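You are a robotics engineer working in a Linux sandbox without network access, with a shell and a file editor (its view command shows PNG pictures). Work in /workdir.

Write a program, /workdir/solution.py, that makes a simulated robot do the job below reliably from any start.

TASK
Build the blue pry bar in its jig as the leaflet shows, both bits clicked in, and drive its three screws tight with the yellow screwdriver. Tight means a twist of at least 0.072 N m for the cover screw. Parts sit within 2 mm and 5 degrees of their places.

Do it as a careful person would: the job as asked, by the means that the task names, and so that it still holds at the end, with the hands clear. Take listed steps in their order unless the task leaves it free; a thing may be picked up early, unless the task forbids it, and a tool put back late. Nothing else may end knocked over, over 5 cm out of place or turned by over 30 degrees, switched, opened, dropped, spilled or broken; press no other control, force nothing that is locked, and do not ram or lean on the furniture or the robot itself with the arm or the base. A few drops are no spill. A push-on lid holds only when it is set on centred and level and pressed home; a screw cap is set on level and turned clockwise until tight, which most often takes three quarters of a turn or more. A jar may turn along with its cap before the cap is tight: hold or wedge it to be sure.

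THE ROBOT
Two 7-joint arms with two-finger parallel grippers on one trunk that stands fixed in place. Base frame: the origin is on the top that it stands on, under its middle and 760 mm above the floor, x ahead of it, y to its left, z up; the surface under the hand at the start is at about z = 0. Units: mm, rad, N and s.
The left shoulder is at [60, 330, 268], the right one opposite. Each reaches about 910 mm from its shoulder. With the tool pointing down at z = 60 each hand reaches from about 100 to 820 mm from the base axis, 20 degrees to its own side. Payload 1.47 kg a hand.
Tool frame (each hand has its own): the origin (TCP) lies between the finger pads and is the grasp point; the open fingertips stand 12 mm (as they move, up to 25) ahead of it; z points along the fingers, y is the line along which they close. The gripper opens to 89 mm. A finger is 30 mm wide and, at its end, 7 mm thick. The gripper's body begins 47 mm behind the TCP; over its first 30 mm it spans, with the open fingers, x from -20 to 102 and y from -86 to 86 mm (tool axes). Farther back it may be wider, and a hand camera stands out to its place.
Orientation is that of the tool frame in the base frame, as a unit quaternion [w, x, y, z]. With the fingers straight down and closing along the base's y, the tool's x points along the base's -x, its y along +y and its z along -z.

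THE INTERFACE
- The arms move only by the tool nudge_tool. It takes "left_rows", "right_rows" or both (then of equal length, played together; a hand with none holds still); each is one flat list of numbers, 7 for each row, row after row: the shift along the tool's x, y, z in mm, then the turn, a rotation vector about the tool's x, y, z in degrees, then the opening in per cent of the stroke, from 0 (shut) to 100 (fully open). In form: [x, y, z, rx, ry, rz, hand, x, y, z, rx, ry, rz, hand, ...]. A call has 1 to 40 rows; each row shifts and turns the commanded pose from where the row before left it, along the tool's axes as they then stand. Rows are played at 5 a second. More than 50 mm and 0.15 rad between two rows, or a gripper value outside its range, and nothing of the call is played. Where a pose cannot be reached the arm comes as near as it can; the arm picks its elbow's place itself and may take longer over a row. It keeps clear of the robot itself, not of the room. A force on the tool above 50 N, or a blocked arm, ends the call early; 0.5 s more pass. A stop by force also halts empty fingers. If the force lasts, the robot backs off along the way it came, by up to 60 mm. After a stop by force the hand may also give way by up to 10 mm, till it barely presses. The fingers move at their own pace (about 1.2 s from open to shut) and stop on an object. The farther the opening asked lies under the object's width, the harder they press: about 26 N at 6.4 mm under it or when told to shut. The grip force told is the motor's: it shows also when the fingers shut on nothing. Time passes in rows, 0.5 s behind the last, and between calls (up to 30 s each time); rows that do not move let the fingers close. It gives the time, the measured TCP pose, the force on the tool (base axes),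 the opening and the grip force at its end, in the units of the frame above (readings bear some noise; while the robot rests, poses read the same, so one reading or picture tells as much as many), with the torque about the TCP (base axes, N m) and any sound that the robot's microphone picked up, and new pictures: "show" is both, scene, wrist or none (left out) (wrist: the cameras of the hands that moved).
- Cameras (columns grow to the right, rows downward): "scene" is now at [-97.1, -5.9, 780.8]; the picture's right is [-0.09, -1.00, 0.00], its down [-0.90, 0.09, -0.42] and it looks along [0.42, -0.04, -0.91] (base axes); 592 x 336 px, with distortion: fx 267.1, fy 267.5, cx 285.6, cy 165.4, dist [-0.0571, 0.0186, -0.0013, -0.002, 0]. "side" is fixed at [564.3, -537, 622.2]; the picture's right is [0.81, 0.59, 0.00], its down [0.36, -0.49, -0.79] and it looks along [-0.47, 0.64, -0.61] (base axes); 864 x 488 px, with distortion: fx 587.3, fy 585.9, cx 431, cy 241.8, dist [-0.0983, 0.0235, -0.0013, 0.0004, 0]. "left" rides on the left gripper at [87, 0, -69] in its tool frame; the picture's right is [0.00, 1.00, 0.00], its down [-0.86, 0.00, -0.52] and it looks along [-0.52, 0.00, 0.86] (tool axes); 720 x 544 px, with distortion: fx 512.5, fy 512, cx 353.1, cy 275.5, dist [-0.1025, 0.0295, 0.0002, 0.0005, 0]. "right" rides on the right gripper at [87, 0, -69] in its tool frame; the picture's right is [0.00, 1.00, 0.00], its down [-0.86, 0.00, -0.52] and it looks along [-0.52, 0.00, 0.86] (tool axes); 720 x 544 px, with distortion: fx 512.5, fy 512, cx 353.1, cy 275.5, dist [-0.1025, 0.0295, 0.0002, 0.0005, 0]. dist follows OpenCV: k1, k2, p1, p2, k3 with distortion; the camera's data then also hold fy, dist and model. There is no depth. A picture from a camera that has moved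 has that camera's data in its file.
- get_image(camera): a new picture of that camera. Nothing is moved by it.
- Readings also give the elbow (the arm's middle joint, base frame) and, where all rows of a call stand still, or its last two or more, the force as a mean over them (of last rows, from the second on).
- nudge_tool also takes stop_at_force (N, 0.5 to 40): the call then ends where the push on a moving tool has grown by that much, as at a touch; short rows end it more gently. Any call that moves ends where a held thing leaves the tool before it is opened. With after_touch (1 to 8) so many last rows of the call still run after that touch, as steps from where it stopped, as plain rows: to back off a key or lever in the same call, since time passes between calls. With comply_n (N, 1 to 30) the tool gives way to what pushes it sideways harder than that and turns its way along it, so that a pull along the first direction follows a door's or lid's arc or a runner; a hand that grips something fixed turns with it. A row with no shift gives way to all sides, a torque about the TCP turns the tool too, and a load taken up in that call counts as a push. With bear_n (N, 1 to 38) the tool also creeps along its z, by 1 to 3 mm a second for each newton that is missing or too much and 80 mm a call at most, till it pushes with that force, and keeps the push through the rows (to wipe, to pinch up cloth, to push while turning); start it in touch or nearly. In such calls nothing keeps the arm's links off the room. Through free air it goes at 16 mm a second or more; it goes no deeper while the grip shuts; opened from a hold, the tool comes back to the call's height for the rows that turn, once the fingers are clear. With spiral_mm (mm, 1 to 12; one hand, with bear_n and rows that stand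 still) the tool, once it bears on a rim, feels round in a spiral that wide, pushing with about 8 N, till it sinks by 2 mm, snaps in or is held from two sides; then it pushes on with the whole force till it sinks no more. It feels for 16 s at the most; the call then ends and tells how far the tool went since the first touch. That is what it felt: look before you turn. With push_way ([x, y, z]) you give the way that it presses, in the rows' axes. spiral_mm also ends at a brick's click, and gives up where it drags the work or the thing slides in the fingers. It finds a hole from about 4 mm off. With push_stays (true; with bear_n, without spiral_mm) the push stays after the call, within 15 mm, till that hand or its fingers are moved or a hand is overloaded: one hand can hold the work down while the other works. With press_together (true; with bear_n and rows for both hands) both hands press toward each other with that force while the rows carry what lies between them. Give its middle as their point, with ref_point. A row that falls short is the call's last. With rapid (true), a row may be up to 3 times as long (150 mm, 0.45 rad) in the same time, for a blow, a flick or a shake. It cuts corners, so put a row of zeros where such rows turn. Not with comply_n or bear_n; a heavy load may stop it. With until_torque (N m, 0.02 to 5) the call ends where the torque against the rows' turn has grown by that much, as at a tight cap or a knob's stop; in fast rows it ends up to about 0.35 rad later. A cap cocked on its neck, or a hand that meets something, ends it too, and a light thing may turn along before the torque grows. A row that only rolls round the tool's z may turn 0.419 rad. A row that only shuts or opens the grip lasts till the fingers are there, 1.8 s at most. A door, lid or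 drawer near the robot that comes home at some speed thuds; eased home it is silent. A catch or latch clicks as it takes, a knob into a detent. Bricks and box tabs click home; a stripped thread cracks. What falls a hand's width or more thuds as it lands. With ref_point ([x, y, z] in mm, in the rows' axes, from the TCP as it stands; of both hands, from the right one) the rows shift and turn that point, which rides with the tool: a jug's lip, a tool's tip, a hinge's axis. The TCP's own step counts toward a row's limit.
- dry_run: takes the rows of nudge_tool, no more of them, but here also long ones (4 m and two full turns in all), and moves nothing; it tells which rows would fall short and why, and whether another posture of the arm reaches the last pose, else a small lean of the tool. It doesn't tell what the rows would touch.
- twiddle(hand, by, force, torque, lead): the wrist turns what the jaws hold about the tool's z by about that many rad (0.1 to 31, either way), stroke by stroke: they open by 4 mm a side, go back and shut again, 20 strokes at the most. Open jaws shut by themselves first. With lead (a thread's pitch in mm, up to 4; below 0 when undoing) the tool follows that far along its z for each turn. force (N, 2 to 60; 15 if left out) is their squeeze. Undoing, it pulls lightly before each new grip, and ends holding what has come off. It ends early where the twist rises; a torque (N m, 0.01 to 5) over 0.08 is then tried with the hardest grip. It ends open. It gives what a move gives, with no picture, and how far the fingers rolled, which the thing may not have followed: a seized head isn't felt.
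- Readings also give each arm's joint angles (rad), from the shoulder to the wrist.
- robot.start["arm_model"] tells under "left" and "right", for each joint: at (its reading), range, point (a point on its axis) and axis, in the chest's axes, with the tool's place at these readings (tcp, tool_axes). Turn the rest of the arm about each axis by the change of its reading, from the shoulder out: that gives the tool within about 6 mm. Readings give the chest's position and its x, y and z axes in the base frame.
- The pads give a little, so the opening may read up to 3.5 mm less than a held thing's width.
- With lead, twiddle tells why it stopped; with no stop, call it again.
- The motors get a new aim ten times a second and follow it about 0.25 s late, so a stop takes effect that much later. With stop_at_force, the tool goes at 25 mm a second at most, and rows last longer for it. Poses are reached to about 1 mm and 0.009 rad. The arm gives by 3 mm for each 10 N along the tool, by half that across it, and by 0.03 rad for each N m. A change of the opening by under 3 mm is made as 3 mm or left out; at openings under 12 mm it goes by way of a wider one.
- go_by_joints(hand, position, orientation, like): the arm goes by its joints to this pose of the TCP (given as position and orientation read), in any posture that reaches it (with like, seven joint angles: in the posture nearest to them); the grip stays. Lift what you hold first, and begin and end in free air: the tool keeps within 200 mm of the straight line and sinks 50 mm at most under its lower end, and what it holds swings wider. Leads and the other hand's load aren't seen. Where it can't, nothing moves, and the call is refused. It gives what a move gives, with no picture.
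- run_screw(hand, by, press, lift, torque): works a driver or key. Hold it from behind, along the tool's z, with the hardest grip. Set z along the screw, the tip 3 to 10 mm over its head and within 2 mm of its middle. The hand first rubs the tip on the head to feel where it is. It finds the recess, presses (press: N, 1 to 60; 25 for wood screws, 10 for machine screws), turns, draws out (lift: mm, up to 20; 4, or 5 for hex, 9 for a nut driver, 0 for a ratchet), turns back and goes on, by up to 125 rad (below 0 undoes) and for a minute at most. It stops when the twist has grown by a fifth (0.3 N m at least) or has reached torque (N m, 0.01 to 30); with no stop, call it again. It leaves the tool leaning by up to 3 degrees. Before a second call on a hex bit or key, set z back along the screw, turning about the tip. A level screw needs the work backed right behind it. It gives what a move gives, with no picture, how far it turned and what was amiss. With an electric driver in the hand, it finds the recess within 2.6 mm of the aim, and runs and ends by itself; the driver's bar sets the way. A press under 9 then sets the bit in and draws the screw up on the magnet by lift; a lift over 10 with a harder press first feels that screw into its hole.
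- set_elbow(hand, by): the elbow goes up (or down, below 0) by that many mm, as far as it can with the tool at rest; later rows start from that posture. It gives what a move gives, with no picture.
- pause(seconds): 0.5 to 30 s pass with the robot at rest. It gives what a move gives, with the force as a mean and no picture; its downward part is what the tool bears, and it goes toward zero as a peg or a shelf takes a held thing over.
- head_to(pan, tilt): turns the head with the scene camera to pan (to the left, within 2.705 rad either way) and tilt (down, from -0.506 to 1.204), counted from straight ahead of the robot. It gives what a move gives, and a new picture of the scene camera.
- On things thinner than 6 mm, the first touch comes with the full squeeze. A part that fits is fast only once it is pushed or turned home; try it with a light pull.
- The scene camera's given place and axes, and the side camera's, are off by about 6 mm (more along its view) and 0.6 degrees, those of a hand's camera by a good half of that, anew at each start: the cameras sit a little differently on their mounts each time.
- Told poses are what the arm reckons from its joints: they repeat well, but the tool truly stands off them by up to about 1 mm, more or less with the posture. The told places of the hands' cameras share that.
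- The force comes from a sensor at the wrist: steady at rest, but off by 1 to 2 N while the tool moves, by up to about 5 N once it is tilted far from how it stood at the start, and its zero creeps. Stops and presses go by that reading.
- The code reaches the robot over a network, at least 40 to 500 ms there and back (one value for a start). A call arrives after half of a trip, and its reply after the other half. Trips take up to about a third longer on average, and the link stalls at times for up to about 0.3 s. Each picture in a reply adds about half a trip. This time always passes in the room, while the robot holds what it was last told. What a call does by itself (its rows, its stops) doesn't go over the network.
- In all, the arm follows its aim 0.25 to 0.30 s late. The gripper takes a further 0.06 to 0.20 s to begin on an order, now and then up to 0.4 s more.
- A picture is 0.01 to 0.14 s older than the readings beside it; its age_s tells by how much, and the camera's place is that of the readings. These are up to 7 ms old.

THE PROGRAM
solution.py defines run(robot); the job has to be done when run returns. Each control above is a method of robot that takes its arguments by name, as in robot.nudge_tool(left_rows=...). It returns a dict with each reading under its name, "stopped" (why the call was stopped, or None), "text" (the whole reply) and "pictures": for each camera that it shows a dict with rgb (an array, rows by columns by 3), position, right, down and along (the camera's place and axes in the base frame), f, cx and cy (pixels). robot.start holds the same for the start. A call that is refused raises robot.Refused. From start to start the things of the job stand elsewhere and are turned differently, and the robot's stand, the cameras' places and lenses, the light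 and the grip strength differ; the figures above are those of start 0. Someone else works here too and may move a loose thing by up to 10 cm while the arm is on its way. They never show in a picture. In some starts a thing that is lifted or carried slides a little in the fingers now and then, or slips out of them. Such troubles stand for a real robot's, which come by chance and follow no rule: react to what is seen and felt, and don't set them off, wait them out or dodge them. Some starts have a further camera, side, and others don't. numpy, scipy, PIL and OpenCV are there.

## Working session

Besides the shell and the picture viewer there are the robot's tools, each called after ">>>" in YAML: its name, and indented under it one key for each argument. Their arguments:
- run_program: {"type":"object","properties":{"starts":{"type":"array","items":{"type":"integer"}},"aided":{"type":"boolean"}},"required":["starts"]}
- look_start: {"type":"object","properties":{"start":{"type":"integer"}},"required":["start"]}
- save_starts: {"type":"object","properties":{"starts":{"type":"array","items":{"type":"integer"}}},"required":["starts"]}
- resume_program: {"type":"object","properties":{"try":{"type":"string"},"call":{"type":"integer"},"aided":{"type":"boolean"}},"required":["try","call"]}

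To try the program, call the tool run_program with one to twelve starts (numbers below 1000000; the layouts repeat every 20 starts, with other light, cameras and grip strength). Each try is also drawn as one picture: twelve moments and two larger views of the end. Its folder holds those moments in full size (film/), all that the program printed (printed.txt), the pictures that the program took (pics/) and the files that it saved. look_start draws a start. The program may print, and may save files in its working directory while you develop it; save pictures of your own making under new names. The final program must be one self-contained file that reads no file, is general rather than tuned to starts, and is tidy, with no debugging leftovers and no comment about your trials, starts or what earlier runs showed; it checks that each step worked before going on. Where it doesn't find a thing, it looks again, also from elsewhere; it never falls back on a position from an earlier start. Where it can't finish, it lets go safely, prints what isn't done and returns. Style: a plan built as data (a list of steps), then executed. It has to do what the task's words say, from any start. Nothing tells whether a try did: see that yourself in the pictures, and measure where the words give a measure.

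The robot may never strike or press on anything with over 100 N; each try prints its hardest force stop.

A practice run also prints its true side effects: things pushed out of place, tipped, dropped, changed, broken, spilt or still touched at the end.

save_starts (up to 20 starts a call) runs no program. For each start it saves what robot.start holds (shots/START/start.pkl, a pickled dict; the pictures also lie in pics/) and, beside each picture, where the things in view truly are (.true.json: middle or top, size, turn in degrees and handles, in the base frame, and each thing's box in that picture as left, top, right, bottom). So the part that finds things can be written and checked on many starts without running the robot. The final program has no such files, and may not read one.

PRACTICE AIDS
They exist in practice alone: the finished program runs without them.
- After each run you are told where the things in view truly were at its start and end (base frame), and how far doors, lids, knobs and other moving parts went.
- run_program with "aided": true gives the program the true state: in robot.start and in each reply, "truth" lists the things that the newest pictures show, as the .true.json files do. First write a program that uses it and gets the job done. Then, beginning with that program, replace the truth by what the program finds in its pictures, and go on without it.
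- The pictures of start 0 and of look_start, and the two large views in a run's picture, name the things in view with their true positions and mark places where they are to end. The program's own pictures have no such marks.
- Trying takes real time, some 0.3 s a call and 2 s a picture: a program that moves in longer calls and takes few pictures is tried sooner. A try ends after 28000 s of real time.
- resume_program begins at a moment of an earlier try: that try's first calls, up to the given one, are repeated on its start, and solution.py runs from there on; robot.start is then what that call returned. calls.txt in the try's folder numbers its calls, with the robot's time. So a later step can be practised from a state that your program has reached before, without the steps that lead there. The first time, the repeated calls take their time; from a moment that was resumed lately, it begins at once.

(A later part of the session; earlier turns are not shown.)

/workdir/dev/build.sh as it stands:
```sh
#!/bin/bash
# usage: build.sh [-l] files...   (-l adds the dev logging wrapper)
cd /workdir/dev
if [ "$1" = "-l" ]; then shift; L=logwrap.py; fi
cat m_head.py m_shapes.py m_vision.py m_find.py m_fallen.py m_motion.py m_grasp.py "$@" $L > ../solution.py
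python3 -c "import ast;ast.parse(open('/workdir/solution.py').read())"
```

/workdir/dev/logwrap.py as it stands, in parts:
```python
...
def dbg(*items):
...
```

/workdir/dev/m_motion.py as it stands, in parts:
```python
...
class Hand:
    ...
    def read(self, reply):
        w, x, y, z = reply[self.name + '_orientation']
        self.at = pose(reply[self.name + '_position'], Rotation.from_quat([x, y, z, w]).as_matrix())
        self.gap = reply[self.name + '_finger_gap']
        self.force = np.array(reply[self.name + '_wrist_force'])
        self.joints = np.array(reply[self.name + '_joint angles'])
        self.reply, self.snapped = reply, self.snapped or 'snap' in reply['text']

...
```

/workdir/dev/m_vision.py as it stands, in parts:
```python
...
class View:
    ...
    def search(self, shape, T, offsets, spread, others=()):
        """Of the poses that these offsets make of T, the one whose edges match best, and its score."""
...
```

```bash
cd /workdir; cat dev/m_find.py; cat dev/tools.py; cat dev/t_fallen.py
```

```text
# ---------------------------------------------------------------- finding things

def ramp(v, low, high):
    return ((v - low) / (high - low)).clip(0, 1)


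def hues(rgb, tint):
    """Red over green, yellow over blue, and how much yellower than halfway from wood to brass the pixels are."""
    r, g, b = np.moveaxis(np.log(rgb + 4), -1, 0)
    rosy, warm = r - g - tint[0], (r + g) / 2 - b - tint[1]
    return rosy, warm, .36 * np.tanh(warm / .92) - rosy


def tint_of(views):
    """The camera's colour cast, from pictures of the dark bench with the wooden board on it."""
    rgb = np.vstack([v.smooth[:340:3, ::3].reshape(-1, 3) for v in views])
    tint = np.median(hues(rgb, (.1, .2))[:2], 1)
    _, warm, brassy = hues(rgb, tint)
    wood = (warm > .4) & (abs(brassy + .05) < .13) & (rgb.max(1) > 100)
    if wood.sum() > 300:
        tint[0] -= np.median(brassy[wood]) + .05
    return tint


def colours(rgb, tint):
    """For each colour's name, how well these pixels show it (0 to 1)."""
    rosy, warm, brassy = hues(rgb, tint)
    lit = ramp(rgb.max(-1), 30, 55)
    return {'blue': lit * ramp(-warm, .15, .35) * ramp(-rosy, .08, .22),
            'red': lit * ramp(rosy - .5 * warm, .1, .25) * ramp(rosy, .1, .25),
            'green': lit * ramp(-rosy, .06, .16) * ramp(warm, -.2, -.05),
            'yellow': lit * ramp(warm, .35, .6) * ramp(brassy, .03, .08) * ramp(rosy, -.17, -.07),
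            'gold': lit * ramp(warm, .15, .35) * ramp(brassy, -.035, .015) * ramp(rosy, -.15, -.05),
            'wood': lit * ramp(warm, .25, .45) * ramp(-brassy, -.04, 0) * ramp(brassy, -.25, -.17),
            'grey': ramp(rgb.max(-1), 50, 85) * ramp(-abs(warm), -.45, -.25) * ramp(-abs(rosy), -.25, -.15)}


def agreement(shares, names):
    """One score from the shares of each group of spots that show their colour."""
    weights = np.array([.4 if name.startswith('not') else 1. for name in names])
    return np.exp(np.tensordot(weights / weights.sum(), np.log(.1 + .9 * np.array(shares)), 1))


def colour_score(view, shape, T, others=()):
    shares = []
    for name, spots in shape.spots:
        points = carry(T, spots)
        has = colours(pick(view.smooth, view.project(points)[None])[0], view.tint)[name.split()[-1]]
        shares.append(np.where(view.sees(points, others), 1 - has if name.startswith('not') else has, .5).mean())
    return float(agreement(shares, [name for name, _ in shape.spots]))


def plan_view(view, area, z, grain):
    """The picture as seen from straight above on the level z: places, pixels, and which of them are in view."""
    x0, x1, y0, y1 = area
    places = np.stack(np.broadcast_arrays(np.arange(x0, x1, grain)[:, None], np.arange(y0, y1, grain), z), -1)
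    coarse = places[::4, ::4]
    seen = view.sees(coarse.reshape(-1, 3)).reshape(coarse.shape[:2]).repeat(4, 0).repeat(4, 1)
    return places, pick(view.smooth, view.project(places)), seen[:places.shape[0], :places.shape[1]]


def distinct(ranked, count, gap, twist=25):
    """The first so many of these (score, pose) that are not near a better one."""
    kept = []
    for score, T in ranked:
        if all(norm((T - K)[:2, 3]) > gap or angle(T[:3, 0], K[:3, 0]) > twist for _, K in kept):
            kept.append((score, T))
            if len(kept) == count:
                break
    return kept


def by_colour(view, shape, area, level, count):
    """Level poses at which the shape's colours and outline match the picture best."""
    names, spots = zip(*shape.spots)
    reach = norm(np.vstack(spots)[:, :2]).max()
    grain, anchor = (1. if reach > 40 else .5), spots[0][len(spots[0]) // 2]
    places, rgb, seen = plan_view(view, area, level + anchor[2], grain)
    maps, rim = colours(rgb, view.tint), int(2.2 * reach / grain) + 20
    stride = 3 if names[0] == 'blue' else 2
    seeds = np.argwhere((maps[names[0]] * seen)[::stride, ::stride] > .4) * stride
    maps = {name: np.pad(np.where(seen, maps[name.split()[-1]], .5), rim, constant_values=.5) for name in set(names)}
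    yaws = np.arange(0, 360, np.degrees(2.5 * grain / reach))

    def cells(seeds, points, yaw):
        return tuple((seeds[:, None] + rim + np.rint(((points - anchor) @ rot('z', yaw).T)[:, :2] / grain).astype(int)).T)
    scores = np.zeros((len(yaws), len(seeds)))
    for i, yaw in enumerate(yaws):
        shares = [maps[name][cells(seeds, points, yaw)].mean(0) for name, points in shape.spots]
        scores[i] = agreement([1 - has if name.startswith('not') else has for name, has in zip(names, shares)], names)
    outline = shape.edges[(abs(shape.edges[:, 2] - anchor[2]) < 3) & (abs(shape.edges[:, 5]) < .3)]
    outline = outline[::1 + len(outline) // 80]
    edges = np.pad(np.where(seen, edge_maps(rgb, 2) / np.float32(255), .3), ((0, 0), (rim, rim), (rim, rim)), constant_values=.3)
    scores *= scores > .45
    for i, yaw in enumerate(yaws):
        likely = scores[i].nonzero()[0]
        ways = facing((outline[:, 3:6] @ rot('z', yaw).T)[:, :2] * (1, -1))
        scores[i, likely] *= .3 + edges[(ways[:, None], *cells(seeds[likely], outline[:, :3], yaw))].mean(0)
    best = zip(*np.unravel_index(np.argsort(-scores, None)[:1500], scores.shape))
    return distinct(((scores[i, j], flat(*places[tuple(seeds[j])], yaws[i]) @ pose(-anchor)) for i, j in best if scores[i, j]), count, 6)


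def settle(view, shape, T, others=(), slack=4., depth=8.):
    """Fits the shape to the picture from a rough pose; gives a score and the pose."""
    centre = shape.corners.mean(0)
    reach = norm(shape.corners - centre).max()
    sight = view.camera[:3, 3] - carry(T, centre)
    pixel = norm(sight) / view.focus[0]
    spread = int(np.clip(round(slack / pixel / 3), 1, 4))
    step = 1.3 * spread * pixel
    swing = np.degrees(step / reach)
    grid = offsets((slack, step), (slack, step), None, None, None, (min(3 * swing, 12), swing))
    stride = step * norm(sight) / reach
    tries = [view.search(shape, pose(unit(sight) * d) @ T, grid, spread, others)
             for d in (steps(depth, stride) if depth > stride / 2 else [0])]
    start = max(tries, key=lambda t: t[1])[0]
    T, share = refine([view], shape, start, (5, 5, 3, 1.5, 1.5, 5), others, (spread + 2, 3, 2, 2))
    return share * colour_score(view, shape, T, others), T


def adjusted(views, shape, T):
    """The level pose near T that these close pictures show, or T if they show too little of the shape."""
    start = views[-1].search(shape, T, offsets((4, .7), (4, .7), None, None, None, None), 2)[0]
    near, share = refine(views, shape, T, (2, 2, .5, .05, .05, .5), start=start)
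    return near if share > .35 else T


def find_shape(view, shape, area, levels, others=()):
    """Poses that the shape may have in the picture, as (score, pose), the best first."""
    rough = [T for z in levels for _, T in by_colour(view, shape, area, z, 5)]
    return distinct(sorted((settle(view, shape, T, others) for T in rough), key=lambda t: -t[0]), 4, 6)


def find_heads(view, area, levels):
    """Bright, grey discs of the size of a screw's head, as (score, pose) with the head at each of these levels."""
    eye, z = view.camera[:3, 3], np.median(levels)
    grain = max(.3, .6 * (eye[2] - z) / view.focus[0])
    places, rgb, seen = plan_view(view, area, z, grain)
    light = np.log(rgb[..., 2] + 15)
    grey = colours(rgb, view.tint)['grey'].astype(np.float32)
    inner, outer = (cv2.blur(light, (int(width / grain) | 1,) * 2) for width in (6, 13))
    seeds = np.argwhere(seen & (inner > outer + .02))
    if not len(seeds):
        return []

    def ring(image, radius):
        a = np.arange(16) * np.pi / 8
        return pick(image, seeds[:, None, ::-1] + radius / grain * np.c_[np.cos(a), np.sin(a)]).T
    rim, ground = np.maximum(ring(light, 3.1), ring(light, 3.7)), np.minimum(ring(light, 4.7), ring(light, 5.3))
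    step = (rim - ground).mean(0)
    even = ramp(step / (rim.std(0) + .02), 1, 7) * ramp(step / (rim.std(0) + ground.std(0) + .03), .5, 3.5)
    recess = ramp(rim.mean(0) - np.sort(ring(light, 1.9), 0)[:5].mean(0), -.12, .1)
    score = np.zeros_like(light)
    score[tuple(seeds.T)] = np.sqrt(even) * recess * ring(grey, 3.2).mean(0)
    peaks = np.argwhere((score == cv2.dilate(score, np.ones((11, 11), np.uint8))) & (score > .15))
    peaks = peaks[np.argsort(-score[tuple(peaks.T)])[:14]]
    return [(float(score[i, j]), pose(eye + (places[i, j] - eye) * (level - eye[2]) / (z - eye[2]) - 16 * UP))
            for i, j in peaks for level in levels]


def find_board(views, area):
    """The wooden board's score and pose, from where its colour ends."""
    plans = [plan_view(view, area, 8, 3.) for view in views]
    wood = np.max([colours(rgb, view.tint)['wood'] * seen for view, (_, rgb, seen) in zip(views, plans)], 0)
    grid, yaws = offsets((165, 3), (165, 3), None, None, None, None)[:, :3], range(0, 180, 3)
    outside = [(abs(grid @ rot('z', yaw))[:, :2] - (115, 85)).max(1).reshape(111, 111) for yaw in yaws]
    scores = np.array([cv2.filter2D(wood, -1, np.float32((d < 0) * (d > -15)) - .5 * ((d > 0) & (d < 15))) for d in outside])
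    k, i, j = np.unravel_index(scores.argmax(), scores.shape)
    T = flat(*plans[0][0][i, j, :2], 0, yaws[k])
    view = min(views, key=lambda view: norm(view.project(T[:3, 3]) - view.centre))
    return max((settle(view, SHAPES['board'], T @ flat(0, 0, 0, a), slack=6, depth=0) for a in (0, 180)), key=lambda f: f[0])


def bare_bench(views, area):
    """A function that gives how far a point lies from any broad patch that is brighter than the bench in all pictures."""
    plans = [plan_view(view, area, 8, 2.) for view in views]
    light = np.min([np.where(seen, rgb.max(2), 255) for _, rgb, seen in plans], 0)
    taken = cv2.morphologyEx(np.uint8(light > 1.8 * np.percentile(light, 30)), cv2.MORPH_OPEN, np.ones((5, 5), np.uint8))
    distance = 2 * cv2.distanceTransform(1 - taken, cv2.DIST_L2, 3)
    return lambda p: distance[tuple(np.clip((p[:2] - area[::2]) // 2, 0, np.array(taken.shape) - 1).astype(int))]


def find_leaflet(views):
    """The x of the long, straight edge at which the bright leaflet rises behind the work."""
    plans = [plan_view(view, (270, 460, -190, 30), 0, 2.) for view in views]
    light = np.log(np.min([np.where(seen, rgb.mean(2), 255) for _, rgb, seen in plans], 0) + 10)
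    return float(plans[0][0][1 + np.percentile(light[2:] - light[:-2], 20, axis=1).argmax(), 0, 0])


def colour_middle(view, colour, T, reach, ys):
    """Where along the x of T the middle of a patch of this colour lies."""
    xs = steps(reach, .1)
    points = carry(T, [[(x, y, 0) for x in xs] for y in ys])
    has = colours(pick(view.smooth, view.project(points)), view.tint)[colour].sum(0)
    return float(has @ xs / (has.sum() + 1e-6))
import pickle,glob,os,sys,json,time
D='/workdir/dev/'
for m in ['m_head','m_shapes','m_vision','m_find','m_fallen','m_motion','m_grasp','m_job']:
    if os.path.exists(D+m+'.py'): exec(compile(open(D+m+'.py').read(),D+m+'.py','exec'))
MOUNT0=pose((87,0,-69),rot('y',-31.17)@rot('z',90))
def told(p):
    U,_,Vt=np.linalg.svd(np.array([p['right'],p['down'],p['along']]).T); return pose(p['position'],U@Vt)
def oldview(f,cam=None,gap=88.9):
    r=pickle.load(open(f,'rb')); p=list(r['pictures'].values())[0]
    v=View(p,told(p)@inv(MOUNT0),gap,MOUNT0,np.zeros(2))
    if cam is not None: v.camera=cam
    return v
def overlay(v,items,scale=2,crop=None,gamma=1):
    im=cv2.resize((255*(v.rgb/255.)**gamma).astype(np.uint8),None,fx=scale,fy=scale,interpolation=cv2.INTER_CUBIC); allu=[]
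    for k,(S,T) in enumerate(items):
        P,Tn=v.edges(S,T,[o for j,o in enumerate(items) if j!=k])
        if not len(P): continue
        uv,n=v.normals(T,P,Tn); a,st=v.seek(uv,n,2)
        for u,ok in zip(uv,(abs(a)<1)&(st>7)):
            cv2.circle(im,tuple(int(x) for x in np.round(((u+.5)*scale-.5)*16)),18,(0,255,0) if ok else (255,0,255),-1,cv2.LINE_AA,4)
        allu.append(uv)
    if crop is not None and allu:
        u=np.vstack(allu)*scale; c=(u.min(0)+u.max(0))/2; w,h=crop
        x0=int(np.clip(c[0]-w/2,0,max(0,im.shape[1]-w))); y0=int(np.clip(c[1]-h/2,0,max(0,im.shape[0]-h))); im=im[y0:y0+h,x0:x0+w]
    return im
def tile(ims,cols,f='/tmp/a.png'):
    h=max(i.shape[0] for i in ims); w=max(i.shape[1] for i in ims); m=np.zeros((h*((len(ims)+cols-1)//cols),w*cols,3),np.uint8)
    for k,i in enumerate(ims): m[k//cols*h:k//cols*h+i.shape[0],k%cols*w:k%cols*w+i.shape[1]]=i
    cv2.imwrite(f,m[:,:,::-1])
def label(im,t):
    im=np.ascontiguousarray(im); cv2.putText(im,t,(4,14),0,.5,(255,255,255),1,cv2.LINE_AA); return im
def show(T): return '[%s | %s]'%(' '.join('%.2f'%x for x in T[:3,3]),' '.join('%.2f'%x for x in Rotation.from_matrix(T[:3,:3]).as_euler('xyz',degrees=True)))
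def runviews(d):
    out=[]
    for f in sorted(glob.glob(d+'/v*.pkl')):
        r=pickle.load(open(f,'rb'))
        for c,p in r['pictures'].items():
            if c not in('left','right'): continue
            p=dict(p,rgb=cv2.imdecode(p['rgb'],1))
            w,x,y,z=r[c+'_orientation']; T=pose(r[c+'_position'],Rotation.from_quat([x,y,z,w]).as_matrix())
            v=View(p,T,r[c+'_finger_gap'],r['mounts'][c],r.get('tints',{}).get(c,np.zeros(2))); v.hand=c; v.n=int(f[-7:-4]); v.told=told(p); v.reply=r; out.append(v)
    return out
def small(im,s): return cv2.resize(im,None,fx=s,fy=s,interpolation=cv2.INTER_AREA)
RUNS=sorted(glob.glob('/workdir/runs/007_*'))+sorted(glob.glob('/workdir/runs/008_*'))
TN={'pry bar jig':('jig',0,0),'pry bar back plate':('back plate',0,0),'pry bar core':('core',13.5,0),'pry bar cover plate':('cover plate',0,0),'pocket clip':('clip',8.4,0),'red banded bit':('red bit',0,3.2),'green banded bit':('green bit',0,3.2),'cover screw':('screw',0,0)}
def truthposes(truth):
    out={}
    for t in truth:
        if t['name'] in TN:
            n,dx,dz=TN[t['name']]
            T=flat(*t['centre'][:2],t['foot_top_z'][0]+dz,t['yaw']+180*(n=='green bit'))@pose((-dx,0,0))
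            if n=='screw': out.setdefault('screws',[]).append(T)
            else: out[n]=T
        elif t['name']=='cross screwdriver' and t['size'][0]>195:
            out['screwdriver']=flat(*t['centre'][:2],15.5,t['yaw'])@pose((-102,0,0))
    return out
def runtruth(d):
    tr=json.load(open(d+'/truth.json')); out=truthposes(tr)
    for f in sorted(glob.glob(d+'/v*.pkl')):
        o=truthposes(pickle.load(open(f,'rb')).get('truth') or [])
        for k,v in o.items():
            if k not in out or (k=='screws' and len(v)>len(out[k])): out[k]=v
    return out
def calviews(d):
    M=pickle.load(open('/workdir/dev/mounts.pkl','rb')); V=runviews(d)
    for v in V: v.camera=v.tool@M[d,v.hand]; v.tint=tint_of([u for u in V if u.hand==v.hand][:2])
    return V
def scatter(sets,xr,yr,size=(700,600),grid=.5):
    im=np.full((size[1],size[0],3),255,np.uint8); f=lambda x,y:(int((x-xr[0])/(xr[1]-xr[0])*size[0]),int((yr[1]-y)/(yr[1]-yr[0])*size[1]))
    for x in np.arange(np.ceil(xr[0]/grid)*grid,xr[1],grid): cv2.line(im,f(x,yr[0]),f(x,yr[1]),(220,220,220)); cv2.putText(im,'%.1f'%x,f(x,yr[0]+.02),0,.4,(0,0,0))
    for y in np.arange(np.ceil(yr[0]/grid)*grid,yr[1],grid): cv2.line(im,f(xr[0],y),f(xr[1],y),(220,220,220)); cv2.putText(im,'%.1f'%y,f(xr[0],y),0,.4,(0,0,0))
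    cols=[(255,0,0),(0,160,0),(0,0,255),(255,160,0),(160,0,200),(0,190,190),(120,70,0),(255,0,200),(0,0,0),(150,150,150),(140,220,0)]
    for k,(n,(x,y)) in enumerate(sets.items()):
        for a,b in zip(x,y): cv2.circle(im,f(a,b),1,cols[k%11],-1)
        cv2.putText(im,n,(40,16+15*k),0,.5,cols[k%11])
    return im

def overviews(V): return [v for v in V if v.tool[2,3]>300 and angle(v.tool[:3,2],-UP)>20][:4]
def dbg(*a): pass
def crop_at(v,p,half=(110,80),scale=3,items=(),gamma=1):
    im=overlay(v,list(items),scale,None,gamma); u=(v.project(np.array(p,float))+.5)*scale
    return label(cv2.getRectSubPix(im,(half[0]*2*scale,half[1]*2*scale),(float(u[0]),float(u[1]))),'#%d'%v.n)
def byn(d): return {v.n:v for v in runviews('/workdir/runs/'+d)}
exec(open('/workdir/dev/tools.py').read())
KN={v[0]:k for k,v in TN.items()}
def truths(vs,kind):
    out={}
    for v in vs:
        for t in v.reply.get('truth',[]):
            if t['name']==KN[kind]: out[tuple(np.round(np.array(t['centre'])/3))]=t
    return list(out.values())
def report(found,vs,kind,n=5):
    S=SHAPES[kind]; mid=(S.corners.min(0)+S.corners.max(0))/2; ts=truths(vs,kind); kept=[]
    for s,T in found:
        c=carry(T,mid)
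        if all(norm(c-k)>6 for k in kept):
            kept.append(c); t=min(ts,key=lambda t:norm(c-t['centre']))
            print('   %.3f'%s,c.round(),'tilt %.0f'%angle(T[:3,2],UP),'yaw %.0f'%bearing(T[:3,2 if kind=='screw' else 0]),'| d=%.1f'%norm(c-t['centre']),'tilt',t['tilt'],t['yaw'])
            if len(kept)==n: break
```

```bash
cd /workdir; python3 - <<'EOF'
import glob,re
rows=[]
for f in sorted(glob.glob('/workdir/runs/0[34]*_start*/dbg.txt')):
    step=None; L=open(f).read().split('\n')
    for i,l in enumerate(L):
        m=re.search(r"== step \d+ (.*) cpu",l)
        if m: step=m[1]
        m=re.search(r"placed (\S+) (\S+) \[(\S+) (\S+) (\S+)\|",l)
        if m and step and 'screw' in step:
            rows.append((float(m[2]),float(m[1]),float(m[3]),float(m[4]),float(m[5]),step,f.split('/')[3],l.split()[0]))
rows.sort()
print(len(rows))
for r in rows:
    if r[0]<.8 and not (r[0]<.12 and r[4]>6) or r[1]<.5 and r[0]>.3: print(r)
EOF
```

```text
185
(0.1, 0.14, -0.1, 0.1, 4.0, "('rear screw',)", '033_start134', '#224')
(0.1, 0.14, -0.1, 0.2, 3.7, "('rear screw',)", '033_start134', '#202')
(0.1, 0.15, -0.0, 0.2, 2.1, "('front screw',)", '033_start134', '#542')
(0.1, 0.16, 0.1, -0.1, 2.2, "('front screw',)", '033_start134', '#479')
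(0.1, 0.16, 0.3, 0.5, 2.3, "('rear screw',)", '033_start134', '#246')
(0.1, 0.17, -0.1, -0.1, 3.8, "('front screw',)", '033_start133', '#312')
(0.1, 0.18, -0.1, 0.1, 1.8, "('front screw',)", '033_start133', '#393')
(0.1, 0.18, -0.0, 0.1, 1.7, "('front screw',)", '033_start133', '#292')
(0.1, 0.18, 0.5, 0.2, 0.7, "('front screw',)", '033_start134', '#502')
(0.1, 0.19, -0.2, -0.0, 4.1, "('front screw',)", '037_start414', '#279')
(0.1, 0.19, -0.1, 0.0, 3.6, "('front screw',)", '033_start133', '#332')
(0.1, 0.19, -0.0, -0.2, 1.9, "('front screw',)", '037_start414', '#204')
(0.1, 0.19, 0.1, -0.1, 2.2, "('front screw',)", '033_start134', '#598')
(0.1, 0.19, 0.1, 0.1, 1.9, "('front screw',)", '037_start414', '#416')
(0.1, 0.19, 0.1, 0.2, 2.3, "('front screw',)", '037_start414', '#450')
(0.1, 0.19, 0.2, 0.0, 1.7, "('front screw',)", '033_start134', '#562')
(0.1, 0.19, 0.2, 0.1, 1.9, "('front screw',)", '033_start133', '#413')
(0.1, 0.2, -0.2, -0.0, 2.0, "('front screw',)", '037_start414', '#346')
(0.1, 0.2, 0.1, 0.5, 4.1, "('front screw',)", '033_start133', '#352')
(0.1, 0.2, 0.5, 0.3, 0.5, "('front screw',)", '037_start414', '#229')
(0.1, 0.21, 0.7, 0.5, 0.1, "('front screw',)", '037_start414', '#180')
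(0.1, 0.22, 0.5, 0.1, 0.5, "('front screw',)", '033_start134', '#522')
(0.1, 0.24, -0.1, 0.3, 3.6, "('middle screw',)", '033_start132', '#407')
(0.1, 0.24, -0.0, 0.4, 4.2, "('front screw',)", '033_start133', '#373')
(0.1, 0.25, -0.0, 0.5, 3.9, "('middle screw',)", '033_start132', '#256')
(0.1, 0.25, 0.1, -0.0, 4.0, "('middle screw',)", '033_start132', '#348')
(0.1, 0.26, 0.3, -0.2, 3.8, "('middle screw',)", '033_start132', '#316')
(0.1, 0.28, -0.2, 0.2, 3.7, "('middle screw',)", '033_start132', '#286')
(0.1, 0.28, -0.1, -0.4, 1.7, "('middle screw',)", '032_start123', '#248')
(0.1, 0.28, 0.0, 0.1, 3.8, "('middle screw',)", '033_start132', '#378')
(0.2, 0.16, -0.1, -0.2, 0.2, "('rear screw',)", '033_start134', '#309')
(0.23, 0.2, 0.3, 0.0, 3.6, "('rear screw',)", '033_start134', '#277')
(0.32, 0.32, -0.0, 0.1, 6.8, "('middle screw',)", '043_start450', '#462')
(0.32, 0.32, -0.0, 0.2, 6.8, "('middle screw',)", '043_start450', '#344')
(0.32, 0.33, -0.2, -0.3, 9.1, "('middle screw',)", '043_start450', '#382')
(0.33, 0.31, 0.2, 0.0, 6.7, "('middle screw',)", '043_start450', '#302')
(0.34, 0.31, 0.0, 0.1, 6.9, "('middle screw',)", '043_start450', '#497')
(0.44, 0.47, 0.1, 0.2, 2.6, "('middle screw',)", '039_start420', '#167')
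(0.48, 0.53, 0.0, -0.2, 0.5, "('front screw',)", '037_start418', '#192')
(0.49, 0.48, -0.4, 0.6, 4.1, "('front screw',)", '037_start412', '#237')
(0.5, 0.64, -0.6, 0.4, 0.1, "('front screw',)", '047_start500', '#189')
(0.51, 0.61, -0.0, -0.1, 0.4, "('front screw',)", '037_start418', '#387')
(0.53, 0.44, 0.1, 0.5, 2.1, "('front screw',)", '044_start475', '#216')
(0.54, 0.71, -0.2, -0.2, 0.9, "('front screw',)", '037_start418', '#201')
(0.54, 0.79, -0.3, 0.3, -0.6, "('middle screw',)", '047_start503', '#177')
(0.55, 0.16, 0.2, 0.2, 2.4, "('rear screw',)", '032_start124', '#222')
(0.55, 0.18, -0.2, 0.0, 1.7, "('rear screw',)", '033_start134', '#367')
(0.55, 0.19, -0.2, 0.3, 2.0, "('rear screw',)", '033_start134', '#397')
(0.55, 0.33, 0.1, -0.2, 9.7, "('middle screw',)", '043_start450', '#414')
(0.55, 0.56, -0.1, -0.2, 0.6, "('front screw',)", '037_start418', '#356')
(0.55, 0.59, -0.0, -0.2, 0.5, "('front screw',)", '037_start418', '#263')
(0.55, 0.61, -0.2, -0.2, 0.6, "('front screw',)", '037_start418', '#294')
(0.55, 0.69, -0.4, 0.3, -0.3, "('middle screw',)", '047_start503', '#168')
(0.58, 0.61, 0.1, -0.2, 0.2, "('front screw',)", '037_start418', '#325')
(0.64, 0.77, -0.5, 0.2, -0.3, "('middle screw',)", '047_start503', '#273')
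(0.68, 0.79, 0.3, 0.4, -0.5, "('middle screw',)", '039_start420', '#176')
(0.69, 0.46, -0.1, -0.2, -0.6, "('front screw',)", '047_start506', '#245')
(0.7, 0.61, 0.4, 0.0, -0.2, "('front screw',)", '043_start442', '#409')
(0.72, 0.69, -0.1, 0.4, -0.1, "('middle screw',)", '039_start423', '#175')
(0.72, 0.72, -0.5, 0.4, -0.2, "('front screw',)", '047_start500', '#198')
(0.76, 0.72, 0.3, 0.2, 0.7, "('rear screw',)", '044_start472', '#193')
(0.76, 0.81, -0.8, 0.0, -1.4, "('middle screw',)", '044_start479', '#177')
(0.77, 0.54, -0.2, 0.1, 1.6, "('rear screw',)", '043_start451', '#210')
(0.79, 0.54, -0.0, 0.3, -0.5, "('front screw',)", '047_start504', '#229')
(0.81, 0.26, -0.5, 0.2, 0.1, "('rear screw',)", '033_start132', '#209')
(1.0, 0.44, -0.1, -0.1, -0.6, "('front screw',)", '044_start475', '#225')
(1.0, 0.48, -0.2, 0.2, -0.2, "('middle screw',)", '033_start137', '#222')
```

```bash
cd /workdir; python3 - <<'EOF'
import glob,re,collections
# pecks needed per part
C=collections.defaultdict(list)
for f in sorted(glob.glob('/workdir/runs/0[34]*_start*/dbg.txt')):
    step=None; n=0
    for l in open(f):
        m=re.search(r"== step \d+ (.*) cpu",l)
        if m:
            if step and n: C[step].append((n,f.split('/')[3]))
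            step=m[1]; n=0
        if '  short ' in l: n+=1
for k,v in C.items():
    print(k,len(v),sorted(collections.Counter(n for n,_ in v).items()),[x for x in v if x[0]>3])
EOF
sed -n 1,140p dev/m_shapes.py
```

```text
('core',) 52 [(1, 40), (2, 5), (3, 3), (4, 3), (7, 1)] [(4, '033_start135'), (7, '039_start421'), (4, '039_start426'), (4, '047_start502')]
('green bit',) 50 [(1, 49), (2, 1)] []
('back plate',) 52 [(1, 43), (2, 6), (3, 2), (6, 1)] [(6, '033_start134')]
('red bit',) 49 [(1, 48), (2, 1)] []
('cover plate',) 45 [(1, 41), (2, 1), (4, 2), (9, 1)] [(4, '039_start426'), (4, '043_start442'), (9, '047_start501')]
('clip',) 43 [(1, 35), (2, 4), (3, 1), (4, 2), (20, 1)] [(4, '037_start404'), (20, '037_start419'), (4, '047_start506')]
('rear screw',) 42 [(1, 37), (2, 3), (9, 1), (14, 1)] [(9, '032_start123'), (14, '047_start502')]
('front screw',) 35 [(1, 33), (2, 1), (3, 1)] []
('middle screw',) 39 [(1, 35), (2, 1), (4, 1), (6, 1), (9, 1)] [(6, '037_start419'), (9, '047_start503'), (4, '047_start506')]


# ---------------------------------------------------------------- what the things look like

class Shape:
    """A thing as a camera sees it: points on its edges, convex solids that hide edges, and spots of known colour.

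    An edge row holds a point, a tangent, the normals of its two faces, and whether it shows as a line when both
    faces are in view. Otherwise it shows only as an outline.
    """

    def __init__(self):
        self.edges = np.zeros((0, 13))
        self.solids = []
        self.corners = np.zeros((0, 3))
        self.spots = []

    def line(self, a, b, n1=UP, n2=UP, mark=True, step=2.):
        a, b = np.array(a, float), np.array(b, float)
        n = max(1, int(norm(b - a) / step))
        points = a + np.outer((np.arange(n) + .5) / n, b - a)
        rest = np.tile([*unit(b - a), *unit(n1), *unit(n2), mark], (n, 1))
        self.edges = np.vstack([self.edges, np.c_[points, rest]])

    def outline(self, ring, z, mark=False, step=2.):
        """The rim of a level face that lies on the left of the ring."""
        for a, b in zip(ring, [*ring[1:], ring[0]]):
            out = np.array([b[1] - a[1], a[0] - b[0], 0.])
            self.line((*a, z), (*b, z), UP, unit(out) - .03 * UP, mark, step)

    def circle(self, x, y, z, r, n=16):
        for a in np.arange(n) * 2 * np.pi / n:
            c, s = np.cos(a), np.sin(a)
            self.edges = np.vstack([self.edges, [x + r * c, y + r * s, z, -s, c, 0, *UP, *UP, 1]])

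    def solid(self, points):
        points = np.array(points, float)
        self.solids.append(np.unique(ConvexHull(points).equations.round(5), axis=0))
        self.corners = np.vstack([self.corners, points])

    def prism(self, ring, low, high):
        self.solid([(*p, z) for p in ring for z in (low, high)])

    def lathe(self, profile, place=np.eye(4), sides=24, marks=(), facets=False, step=2., section=1.):
        """A body turned about the z of place; profile is a list of (z, radius), marks the z of visible rings."""
        a = np.arange(sides) * 2 * np.pi / sides
        u, v = section * np.cos(a), section * np.sin(a)
        rings = np.array([carry(place, np.c_[r * u, r * v, np.full(sides, z)]) for z, r in profile])
        faces = unit(np.cross(np.roll(rings[:-1], -1, 1) - rings[:-1], rings[1:] - rings[:-1]))
        cap = np.tile(place[:3, 2], (1, sides, 1))
        faces = np.concatenate([-cap, faces, cap])
        for i, (z, _) in enumerate(profile):
            for j in range(sides):
                self.line(rings[i, j], rings[i, (j + 1) % sides], faces[i, j], faces[i + 1, j], z in marks, step)
                if i:
                    self.line(rings[i - 1, j], rings[i, j], faces[i, j - 1], faces[i, j], facets, step)
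        for i in range(len(profile) - 1):
            self.solid(rings[i:i + 2].reshape(-1, 3))

    def add(self, other, T):
        """Takes in the edges and solids of another shape that stands at T."""
        turned = (other.edges[:, 3:12].reshape(-1, 3) @ T[:3, :3].T).reshape(-1, 9)
        self.edges = np.vstack([self.edges, np.c_[carry(T, other.edges[:, :3]), turned, other.edges[:, 12]]])
        self.solids += [planes @ inv(T) for planes in other.solids]
        self.corners = np.vstack([self.corners, carry(T, other.corners)])

    def paint(self, colour, xs, ys, z):
        """Spots that have this colour; 'not blue' and the like for spots that do not."""
        self.spots.append((colour, np.array([(x, y, z) for x in xs for y in ys], float)))


def box(x0, x1, y0, y1):
    return [(x0, y0), (x1, y0), (x1, y1), (x0, y1)]


ALONG_X = pose(R=rot('y', 90) @ rot('z', 90))

# The three plates share one frame: x runs to the pry tip, z = 0 is the underside.
SCREW_HOLES = (-65.5, -11.5, 70.5)
PINS = (-54.5, 60.)
POCKETS = (10., 40.)
DRIVER_LENGTH = 204.
TUBES = [(x, -63, 0) for x in (44, 72, 100)]
NOTCH = [(-44.6, -11), (-44.2, -9.2), (-46, -7.7), (-44.6, -5.8), (-39.2, -4.1), (-36, -4.4), (-25.3, -11)]
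NOSE = [(73.6, -11), (79.5, -6.1), (79.5, 6.1), (73.6, 11)]


def blue_plate(cover):
    s, top = Shape(), 3 if cover else 4
    s.outline([(-79.5, -11), *NOTCH, *NOSE, (-79.5, 11)], top)
    for x in SCREW_HOLES:
        s.circle(x, 0, top, 2.9 if cover else 2.35)
    s.paint('blue', np.arange(-74, 71, 12), [7.5], top)
    s.paint('blue', [-74, -62, -50, *np.arange(-20, 71, 12)], [-7.5], top)
    s.paint('not blue', [-40, -36], [-8.5], top)
    s.paint('not blue', np.arange(-70, 71, 20), [-16, 16], top)
    s.paint('not blue', [-84, 84], [-6, 0, 6], top)
    s.paint('not blue' if cover else 'blue', np.arange(0, 51, 10), [0], top)
    s.prism(box(-79.5, -45, -11, 0), 0, top)
    if cover:
        for part in (box(-79.5, -4.6, -4, 11), box(-25, 73.6, -11, -4.8), box(-5, 73.6, 4.8, 11), box(54.6, 79.5, -6, 6)):
            s.prism(part, 0, top)
        s.outline(box(-4.6, 54.6, -4.8, 4.8)[::-1], top, mark=True)
        for x in PINS:
            s.circle(x, 0, top, 2., 12)
    else:
        s.prism(box(-79.5, 73.6, -4, 11), 0, top)
        s.prism(box(-25, 73.6, -11, 0), 0, top)
        for x in PINS:
            s.lathe([(top, 1.5), (12.5, 1.5), (15.3, .8)], pose((x, 0, 0)), sides=12)
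    return s


def core():
    s = Shape()
    ring = [(-79.4, -11), *NOTCH, (87.1, -11), (87.1, 11), (-79.4, 11)]
    s.outline(ring, 6)
    s.edges = s.edges[s.edges[:, 0] < 87]
    s.line((87.1, -11, 6), (87.1, 11, 6))
    s.line((106.5, -10.7, 1), (106.5, 10.7, 1))
    for y in (-1, 1):
        s.line((87.1, 11 * y, 6), (106.5, 10.7 * y, 1), UP, (0, y, 0), False)
    s.prism(box(-79.4, 87.1, -4, 11), 0, 6)
    s.prism(box(-25, 87.1, -11, 0), 0, 6)
    s.prism(box(-79.4, -45, -11, 0), 0, 6)
    s.solid([(x, y, z) for x, h in ((87.1, 6), (106.5, 1)) for y in (-10.7, 10.7) for z in (0, h)])
    for x in SCREW_HOLES:
        s.circle(x, 0, 6, 2.9)
    for x in PINS:
        s.circle(x, 0, 6, 2., 12)
    for x, colour in zip(POCKETS, ('red', 'green')):
        s.outline(box(x - 14, x + 14, -4.3, 4.3)[::-1], 6)
        for y in (-7.6, 7.6):
            s.circle(x, y, 6, 1.9, 12)
        s.paint(colour, [x], [-7.6, 7.6], 6)
    s.paint('grey', [-74, -48, -30, -20, 25, 65, 80], [-2, 7], 6)
    return s


def clip():
```

```bash
cd /workdir; cat dev/resume.sh dev/logwrap.py; python3 - <<'EOF'
import glob,re,collections
P=collections.defaultdict(list)
for f in sorted(glob.glob('/workdir/runs/0[34]*_start*/dbg.txt')):
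    L=open(f).read().split('\n')
    for i,l in enumerate(L):
        m=re.match(r"#\d+ (.*) survey (\S+) ",l)
        if m:
            out=None
            for l2 in L[i+1:]:
                if 'TROUBLE' in l2: out='bad'; break
                if '  gripped' in l2 and 'TROUBLE the fingers missed' not in L[L.index(l2)+1]: out='good'; break
                if '== step' in l2: break
            if out: P[m[1],out].append(float(m[2]))
for k in sorted(P):
    v=sorted(P[k]); print(k,len(v),v[:14] if k[1]=='good' else v[-14:])
EOF
```

```text
#!/bin/bash
# usage: resume.sh RUNDIR STEP [skip steps, comma separated] [extra file] -> builds solution.py that resumes there; prints the call number
/workdir/dev/build.sh -l m_job.py $4
python3 - "$1" "$2" "$3" <<'P'
import sys,pickle,base64
f='/workdir/runs/%s/state%02d.pkl'%(sys.argv[1],int(sys.argv[2])); b=open(f,'rb').read()
s=open('/workdir/solution.py').read().replace('RESUME = None','RESUME = %r'%base64.b64encode(b).decode()).replace('SKIP = ()','SKIP = [%s]'%sys.argv[3])
open('/workdir/solution.py','w').write(s); print('call',pickle.loads(b)['call'])
P


# ---- dev logging
import pickle as _pk, base64 as _b64, time as _time
RESUME = None
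SKIP = ()
class _Log:
    def __init__(s, robot):
        s._r = robot; s.start = robot.start; s.Refused = robot.Refused; s.n = 0; s.f = open('replies.txt', 'w')
    def __getattr__(s, name):
        fn = getattr(s._r, name)
        def call(**kw):
            s.n += 1
            brief = {k: (v if 'rows' not in k else '%d rows, last %s' % (len(v) // 7, np.round(v[-7:], 1).tolist())) for k, v in kw.items()}
            s.f.write('#%d %s %s\n' % (s.n, name, brief))
            try:
                r = fn(**kw)
            except s.Refused as e:
                s.f.write('REFUSED %s\n' % e); s.f.flush(); raise
            s.f.write(r['text'] + '\n'); s.f.flush()
            for l in r['text'].split('\n'):
                if 'heard' in l: dbg('HEARD', l)
            if r.get('pictures'):
                d = dict(r); d['pictures'] = {c: dict(p, rgb=cv2.imencode('.png', p['rgb'])[1]) for c, p in r['pictures'].items()}
                d['mounts'] = {h.name: h.mount for h in _HANDS}; d['tints'] = {h.name: h.tint for h in _HANDS}
                d['state'] = _state(_JOB[0]) if _JOB else None
                _pk.dump(d, open('v%03d.pkl' % s.n, 'wb'))
            if 'truth' in r: s.truth = r['truth'] or s.truth
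            return r
        return call
_HANDS = []; _JOB = []
_DBG = open('dbg.txt', 'w')
def dbg(*items):
    def text(v):
        if isinstance(v, np.ndarray) and v.shape == (4, 4):
            return '[%s|%s]' % (' '.join('%.1f' % x for x in v[:3, 3]), ' '.join('%.1f' % x for x in Rotation.from_matrix(v[:3, :3]).as_euler('xyz', degrees=True)))
        if isinstance(v, np.ndarray): return str(v.round(1).tolist())
        return '%.2f' % v if isinstance(v, float) else str(v)
    print('#%d' % LOG.n, *map(text, items), file=_DBG, flush=True)


def _state(job):
    d = {k: v for k, v in vars(job).items() if k not in ('left', 'right', 'robot', 'hand', 'surveyed', 'tried', 'earlier')}
    return dict(job=d, hand=job.hand and job.hand.name,
                hands={h.name: {k: v for k, v in vars(h).items() if k not in ('robot', 'reply')} for h in (job.left, job.right)})
_init0 = Hand.__init__
def _init(self, *a):
    _init0(self, *a); _HANDS.append(self)
Hand.__init__ = _init
_carry0 = carry_out
_STEP = [0]
def carry_out(job, *step):
    k = _STEP[0]; _STEP[0] += 1
    _JOB[:] = [job]
    if RESUME:
        st = _pk.loads(_b64.b64decode(RESUME))
        if k < st['step']: return None
        if k == st['step']:
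            vars(job).update(st['job']); LOG.n = st['call']
            for h in (job.left, job.right): vars(h).update(st['hands'][h.name])
            job.hand = st['hand'] and getattr(job, st['hand'])
    if k in SKIP: return None
    _pk.dump(dict(_state(job), step=k, call=LOG.n), open('state%02d.pkl' % k, 'wb'))
    dbg('== step', k, step[1:] or step[0].__name__, 'cpu %.0f' % _time.process_time())
    return _carry0(job, *step)
_run0 = run
def run(robot):
    r = _Log(robot); r.truth = robot.start.get('truth')
    globals()['LOG'] = r
    try:
        _run0(r)
    except Exception as e:
        import traceback
        dbg(traceback.format_exc()); print('CRASH', repr(e)[:200])
('back plate', 'bad') 15 [0.96, 0.98, 1.01, 1.05, 1.11, 1.12, 1.12, 1.12, 1.12, 1.16, 1.24, 1.3, 1.3, 1.35]
('back plate', 'good') 56 [0.84, 0.84, 0.87, 0.87, 0.91, 1.07, 1.07, 1.08, 1.14, 1.19, 1.25, 1.29, 1.31, 1.31]
('clip', 'bad') 3 [0.93, 1.25, 1.31]
('clip', 'good') 50 [0.87, 0.89, 0.9, 0.9, 0.9, 0.91, 0.92, 0.93, 0.93, 0.94, 0.94, 0.95, 0.95, 0.95]
('core', 'bad') 2 [0.22, 1.28]
('core', 'good') 57 [0.59, 0.79, 1.07, 1.09, 1.14, 1.15, 1.15, 1.15, 1.16, 1.18, 1.2, 1.2, 1.21, 1.22]
('cover plate', 'bad') 2 [1.17, 1.33]
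('cover plate', 'good') 52 [0.75, 1.19, 1.22, 1.24, 1.25, 1.25, 1.27, 1.29, 1.31, 1.32, 1.34, 1.35, 1.35, 1.36]
('green bit', 'good') 54 [0.76, 0.79, 0.79, 0.8, 0.83, 0.86, 0.9, 0.94, 0.94, 0.95, 0.96, 0.96, 0.97, 0.98]
('red bit', 'bad') 3 [0.59, 0.86, 1.25]
('red bit', 'good') 53 [0.68, 0.77, 0.78, 0.81, 0.83, 0.84, 0.84, 0.87, 0.9, 0.9, 0.93, 0.95, 0.96, 0.96]
('screw', 'bad') 26 [0.51, 0.52, 0.54, 0.57, 0.61, 0.62, 1.1, 1.12, 1.27, 1.31, 1.5, 1.56, 1.58, 1.71]
('screw', 'good') 138 [0.65, 0.74, 0.85, 0.91, 0.99, 0.99, 0.99, 1.03, 1.04, 1.05, 1.06, 1.07, 1.08, 1.09]
('screwdriver', 'bad') 105 [1.18, 1.19, 1.19, 1.21, 1.22, 1.22, 1.23, 1.23, 1.26, 1.26, 1.29, 1.29, 1.38, 1.38]
('screwdriver', 'good') 96 [0.23, 0.5, 0.53, 0.54, 0.55, 0.56, 0.56, 0.57, 0.58, 0.61, 0.62, 0.63, 0.65, 0.67]
```

```bash
cd /workdir; python3 - <<'EOF'
import glob,re,collections
P=collections.defaultdict(list)
for f in sorted(glob.glob('/workdir/runs/0[234]*_start*/dbg.txt')):
    L=open(f).read().split('\n')
    for i,l in enumerate(L):
        m=re.match(r"#\d+ (.*) rummaged (\S+) \[(\S+) (\S+) (\S+)\|",l)
        if m and m[1]=='screw':
            out=None; cl=[]
            for j in range(i+1,len(L)):
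                l2=L[j]
                c=re.search(r"close (\S+) \[(\S+) (\S+) (\S+)\|",l2)
                if c: cl.append(c[1]); z=c[4]
                if 'TROUBLE' in l2: out='bad '+l2.split('TROUBLE')[1][:26]; break
                if '  gripped' in l2 and 'TROUBLE the fingers missed' not in L[j+1]: out='good'; break
            print(f.split('/')[3],l.split()[0],m[2],'z',m[5],cl,z if cl else '',out)
EOF
```

```text
032_start123 #253 0.49 z 14.9 ['0.51', '0.55'] 16.1 good
032_start124 #227 0.51 z 2.1 ['0.39'] 1.6 good
033_start132 #214 0.55 z 36.1 ['0.57'] 35.5 good
033_start132 #266 0.54 z 52.5 ['0.37'] 26.1 bad  the fingers missed the mi
033_start132 #296 0.53 z 54.4 ['0.32'] 53.6 bad  the fingers missed the mi
033_start132 #326 0.53 z 50.9 ['0.52', '0.48'] 15.7 bad  a finger met something at
033_start132 #358 0.48 z 51.7 ['0.38'] 53.6 bad  the fingers missed the mi
033_start132 #388 0.53 z 55.0 ['0.51'] 16.7 bad  a finger met something at
033_start132 #417 0.51 z 51.7 ['0.49', '0.51'] 16.2 good
033_start133 #297 0.53 z 52.2 ['0.37'] 53.4 bad  the fingers missed the fr
033_start133 #317 0.51 z 52.4 ['0.34'] 53.3 bad  the fingers missed the fr
033_start133 #337 0.52 z 50.6 ['0.37'] 49.1 bad  the fingers missed the fr
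033_start133 #357 0.56 z 50.6 ['0.39'] 34.3 bad  the fingers missed the fr
033_start133 #378 0.54 z 50.9 ['0.36'] 52.0 bad  the fingers missed the fr
033_start133 #398 0.55 z 50.4 ['0.35'] 51.9 bad  the fingers missed the fr
033_start133 #418 0.52 z 52.7 ['0.38'] 53.0 bad  the fingers missed the fr
033_start134 #207 0.49 z 0.7 ['0.44'] 2.4 good
033_start134 #229 0.50 z 1.0 ['0.38'] 1.5 good
033_start134 #251 0.49 z 16.2 ['0.46', '0.36'] 1.1 good
033_start134 #287 0.46 z 0.4 ['0.44'] 1.6 good
033_start134 #319 0.50 z 1.1 ['0.49'] 2.2 good
033_start134 #335 0.45 z 10.1 ['0.48'] 9.9 good
033_start134 #377 0.47 z 10.4 ['0.35'] 10.5 bad  the fingers missed the re
033_start134 #407 0.37 z 31.7 ['0.41'] 10.4 good
033_start134 #484 0.52 z 54.3 ['0.37', '0.40'] 35.8 bad  the fingers missed the fr
033_start134 #507 0.51 z 51.2 ['0.34'] 53.2 bad  the fingers missed the fr
033_start134 #527 0.51 z 50.2 ['0.35'] 51.3 bad  the fingers missed the fr
033_start134 #547 0.49 z 51.5 ['0.37'] 53.3 bad  the fingers missed the fr
033_start134 #567 0.48 z 12.2 ['0.28', '0.31', '0.34'] 12.7 bad  a finger met something at
033_start134 #603 0.49 z 52.3 ['0.39', '0.37'] 52.7 bad  the fingers missed the fr
037_start414 #185 0.48 z 9.0 ['0.42'] 7.6 good
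037_start414 #209 0.47 z 46.8 ['0.38', '0.38'] 32.6 bad  the fingers missed the fr
037_start414 #234 0.51 z 46.4 ['0.30', '0.30', '0.39', '0.38', '0.43'] 33.5 bad  the fingers missed the fr
037_start414 #289 0.45 z 49.2 ['0.31'] 35.1 good
037_start414 #307 0.49 z 47.2 ['0.36', '0.40', '0.36', '0.34', '0.37'] 32.6 bad  the fingers missed the fr
037_start414 #351 0.47 z 46.2 ['0.31', '0.39', '0.38', '0.35', '0.36', '0.36', '0.35', '0.37'] 32.6 bad  the front screw lies wher
037_start414 #421 0.49 z 46.0 ['0.37', '0.38', '0.38'] 33.5 bad  the fingers missed the fr
037_start414 #460 0.46 z 46.3 ['0.39', '0.36', '0.36', '0.33', '0.32', '0.30', '0.33', '0.34'] 33.1 bad  the front screw lies wher
037_start418 #211 0.51 z 50.8 ['0.41'] 51.4 bad  the fingers missed the fr
037_start418 #242 0.51 z 51.1 ['0.32'] 52.1 bad  the fingers missed the fr
037_start418 #273 0.50 z 50.8 ['0.36'] 51.7 bad  the fingers missed the fr
037_start418 #304 0.45 z 49.9 ['0.27'] 51.6 bad  the fingers missed the fr
037_start418 #335 0.49 z 50.8 ['0.33'] 52.7 bad  the fingers missed the fr
037_start418 #366 0.46 z 50.5 ['0.32'] 52.1 bad  the fingers missed the fr
037_start418 #397 0.44 z 50.3 ['0.33'] 51.8 bad  the fingers missed the fr
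043_start450 #259 0.26 z 23.3 ['0.43'] 7.4 good
043_start450 #312 0.25 z 57.6 ['0.18'] 34.7 bad  the middle screw is not i
043_start450 #354 0.44 z 47.0 ['0.36', '0.34', '0.38'] 33.3 bad  the fingers missed the mi
043_start450 #392 0.44 z 47.0 ['0.41'] 33.4 bad  the fingers missed the mi
043_start450 #424 0.41 z 49.2 ['0.37', '0.35', '0.33'] 33.4 bad  the fingers missed the mi
043_start450 #472 0.45 z 47.4 ['0.37', '0.34'] 35.2 bad  the fingers missed the mi
043_start450 #507 0.41 z 46.4 ['0.38', '0.33', '0.35', '0.38'] 32.9 bad  the fingers missed the mi
047_start502 #333 0.51 z 47.9 ['0.32', '0.33', '0.36'] 32.7 bad  the fingers missed the fr
047_start502 #388 0.53 z 47.2 ['0.32', '0.34'] 33.9 bad  the fingers missed the fr
047_start502 #435 0.52 z 46.2 ['0.39', '0.36'] 34.7 bad  the fingers missed the fr
047_start502 #494 0.53 z 46.8 ['0.31', '0.37'] 35.4 bad  the fingers missed the fr
047_start502 #551 0.51 z 48.5 ['0.38', '0.36', '0.37', '0.39', '0.38'] 35.4 bad  the fingers missed the fr
047_start503 #182 0.47 z 50.3 ['0.30'] 36.8 bad  the fingers missed the mi
047_start503 #346 0.44 z 35.4 ['0.18'] 19.7 bad  the front screw is not in
047_start503 #385 0.38 z 48.8 ['0.20', '0.25', '0.24'] 34.7 bad  the fingers missed the fr
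047_start503 #447 0.51 z 36.1 ['0.13'] 33.3 bad  the front screw is not in
047_start503 #484 0.48 z 38.2 ['0.12'] 38.1 bad  the front screw is not in
047_start503 #525 0.42 z 52.8 ['0.25', '0.27', '0.20'] 17.1 bad  the front screw is not in
```

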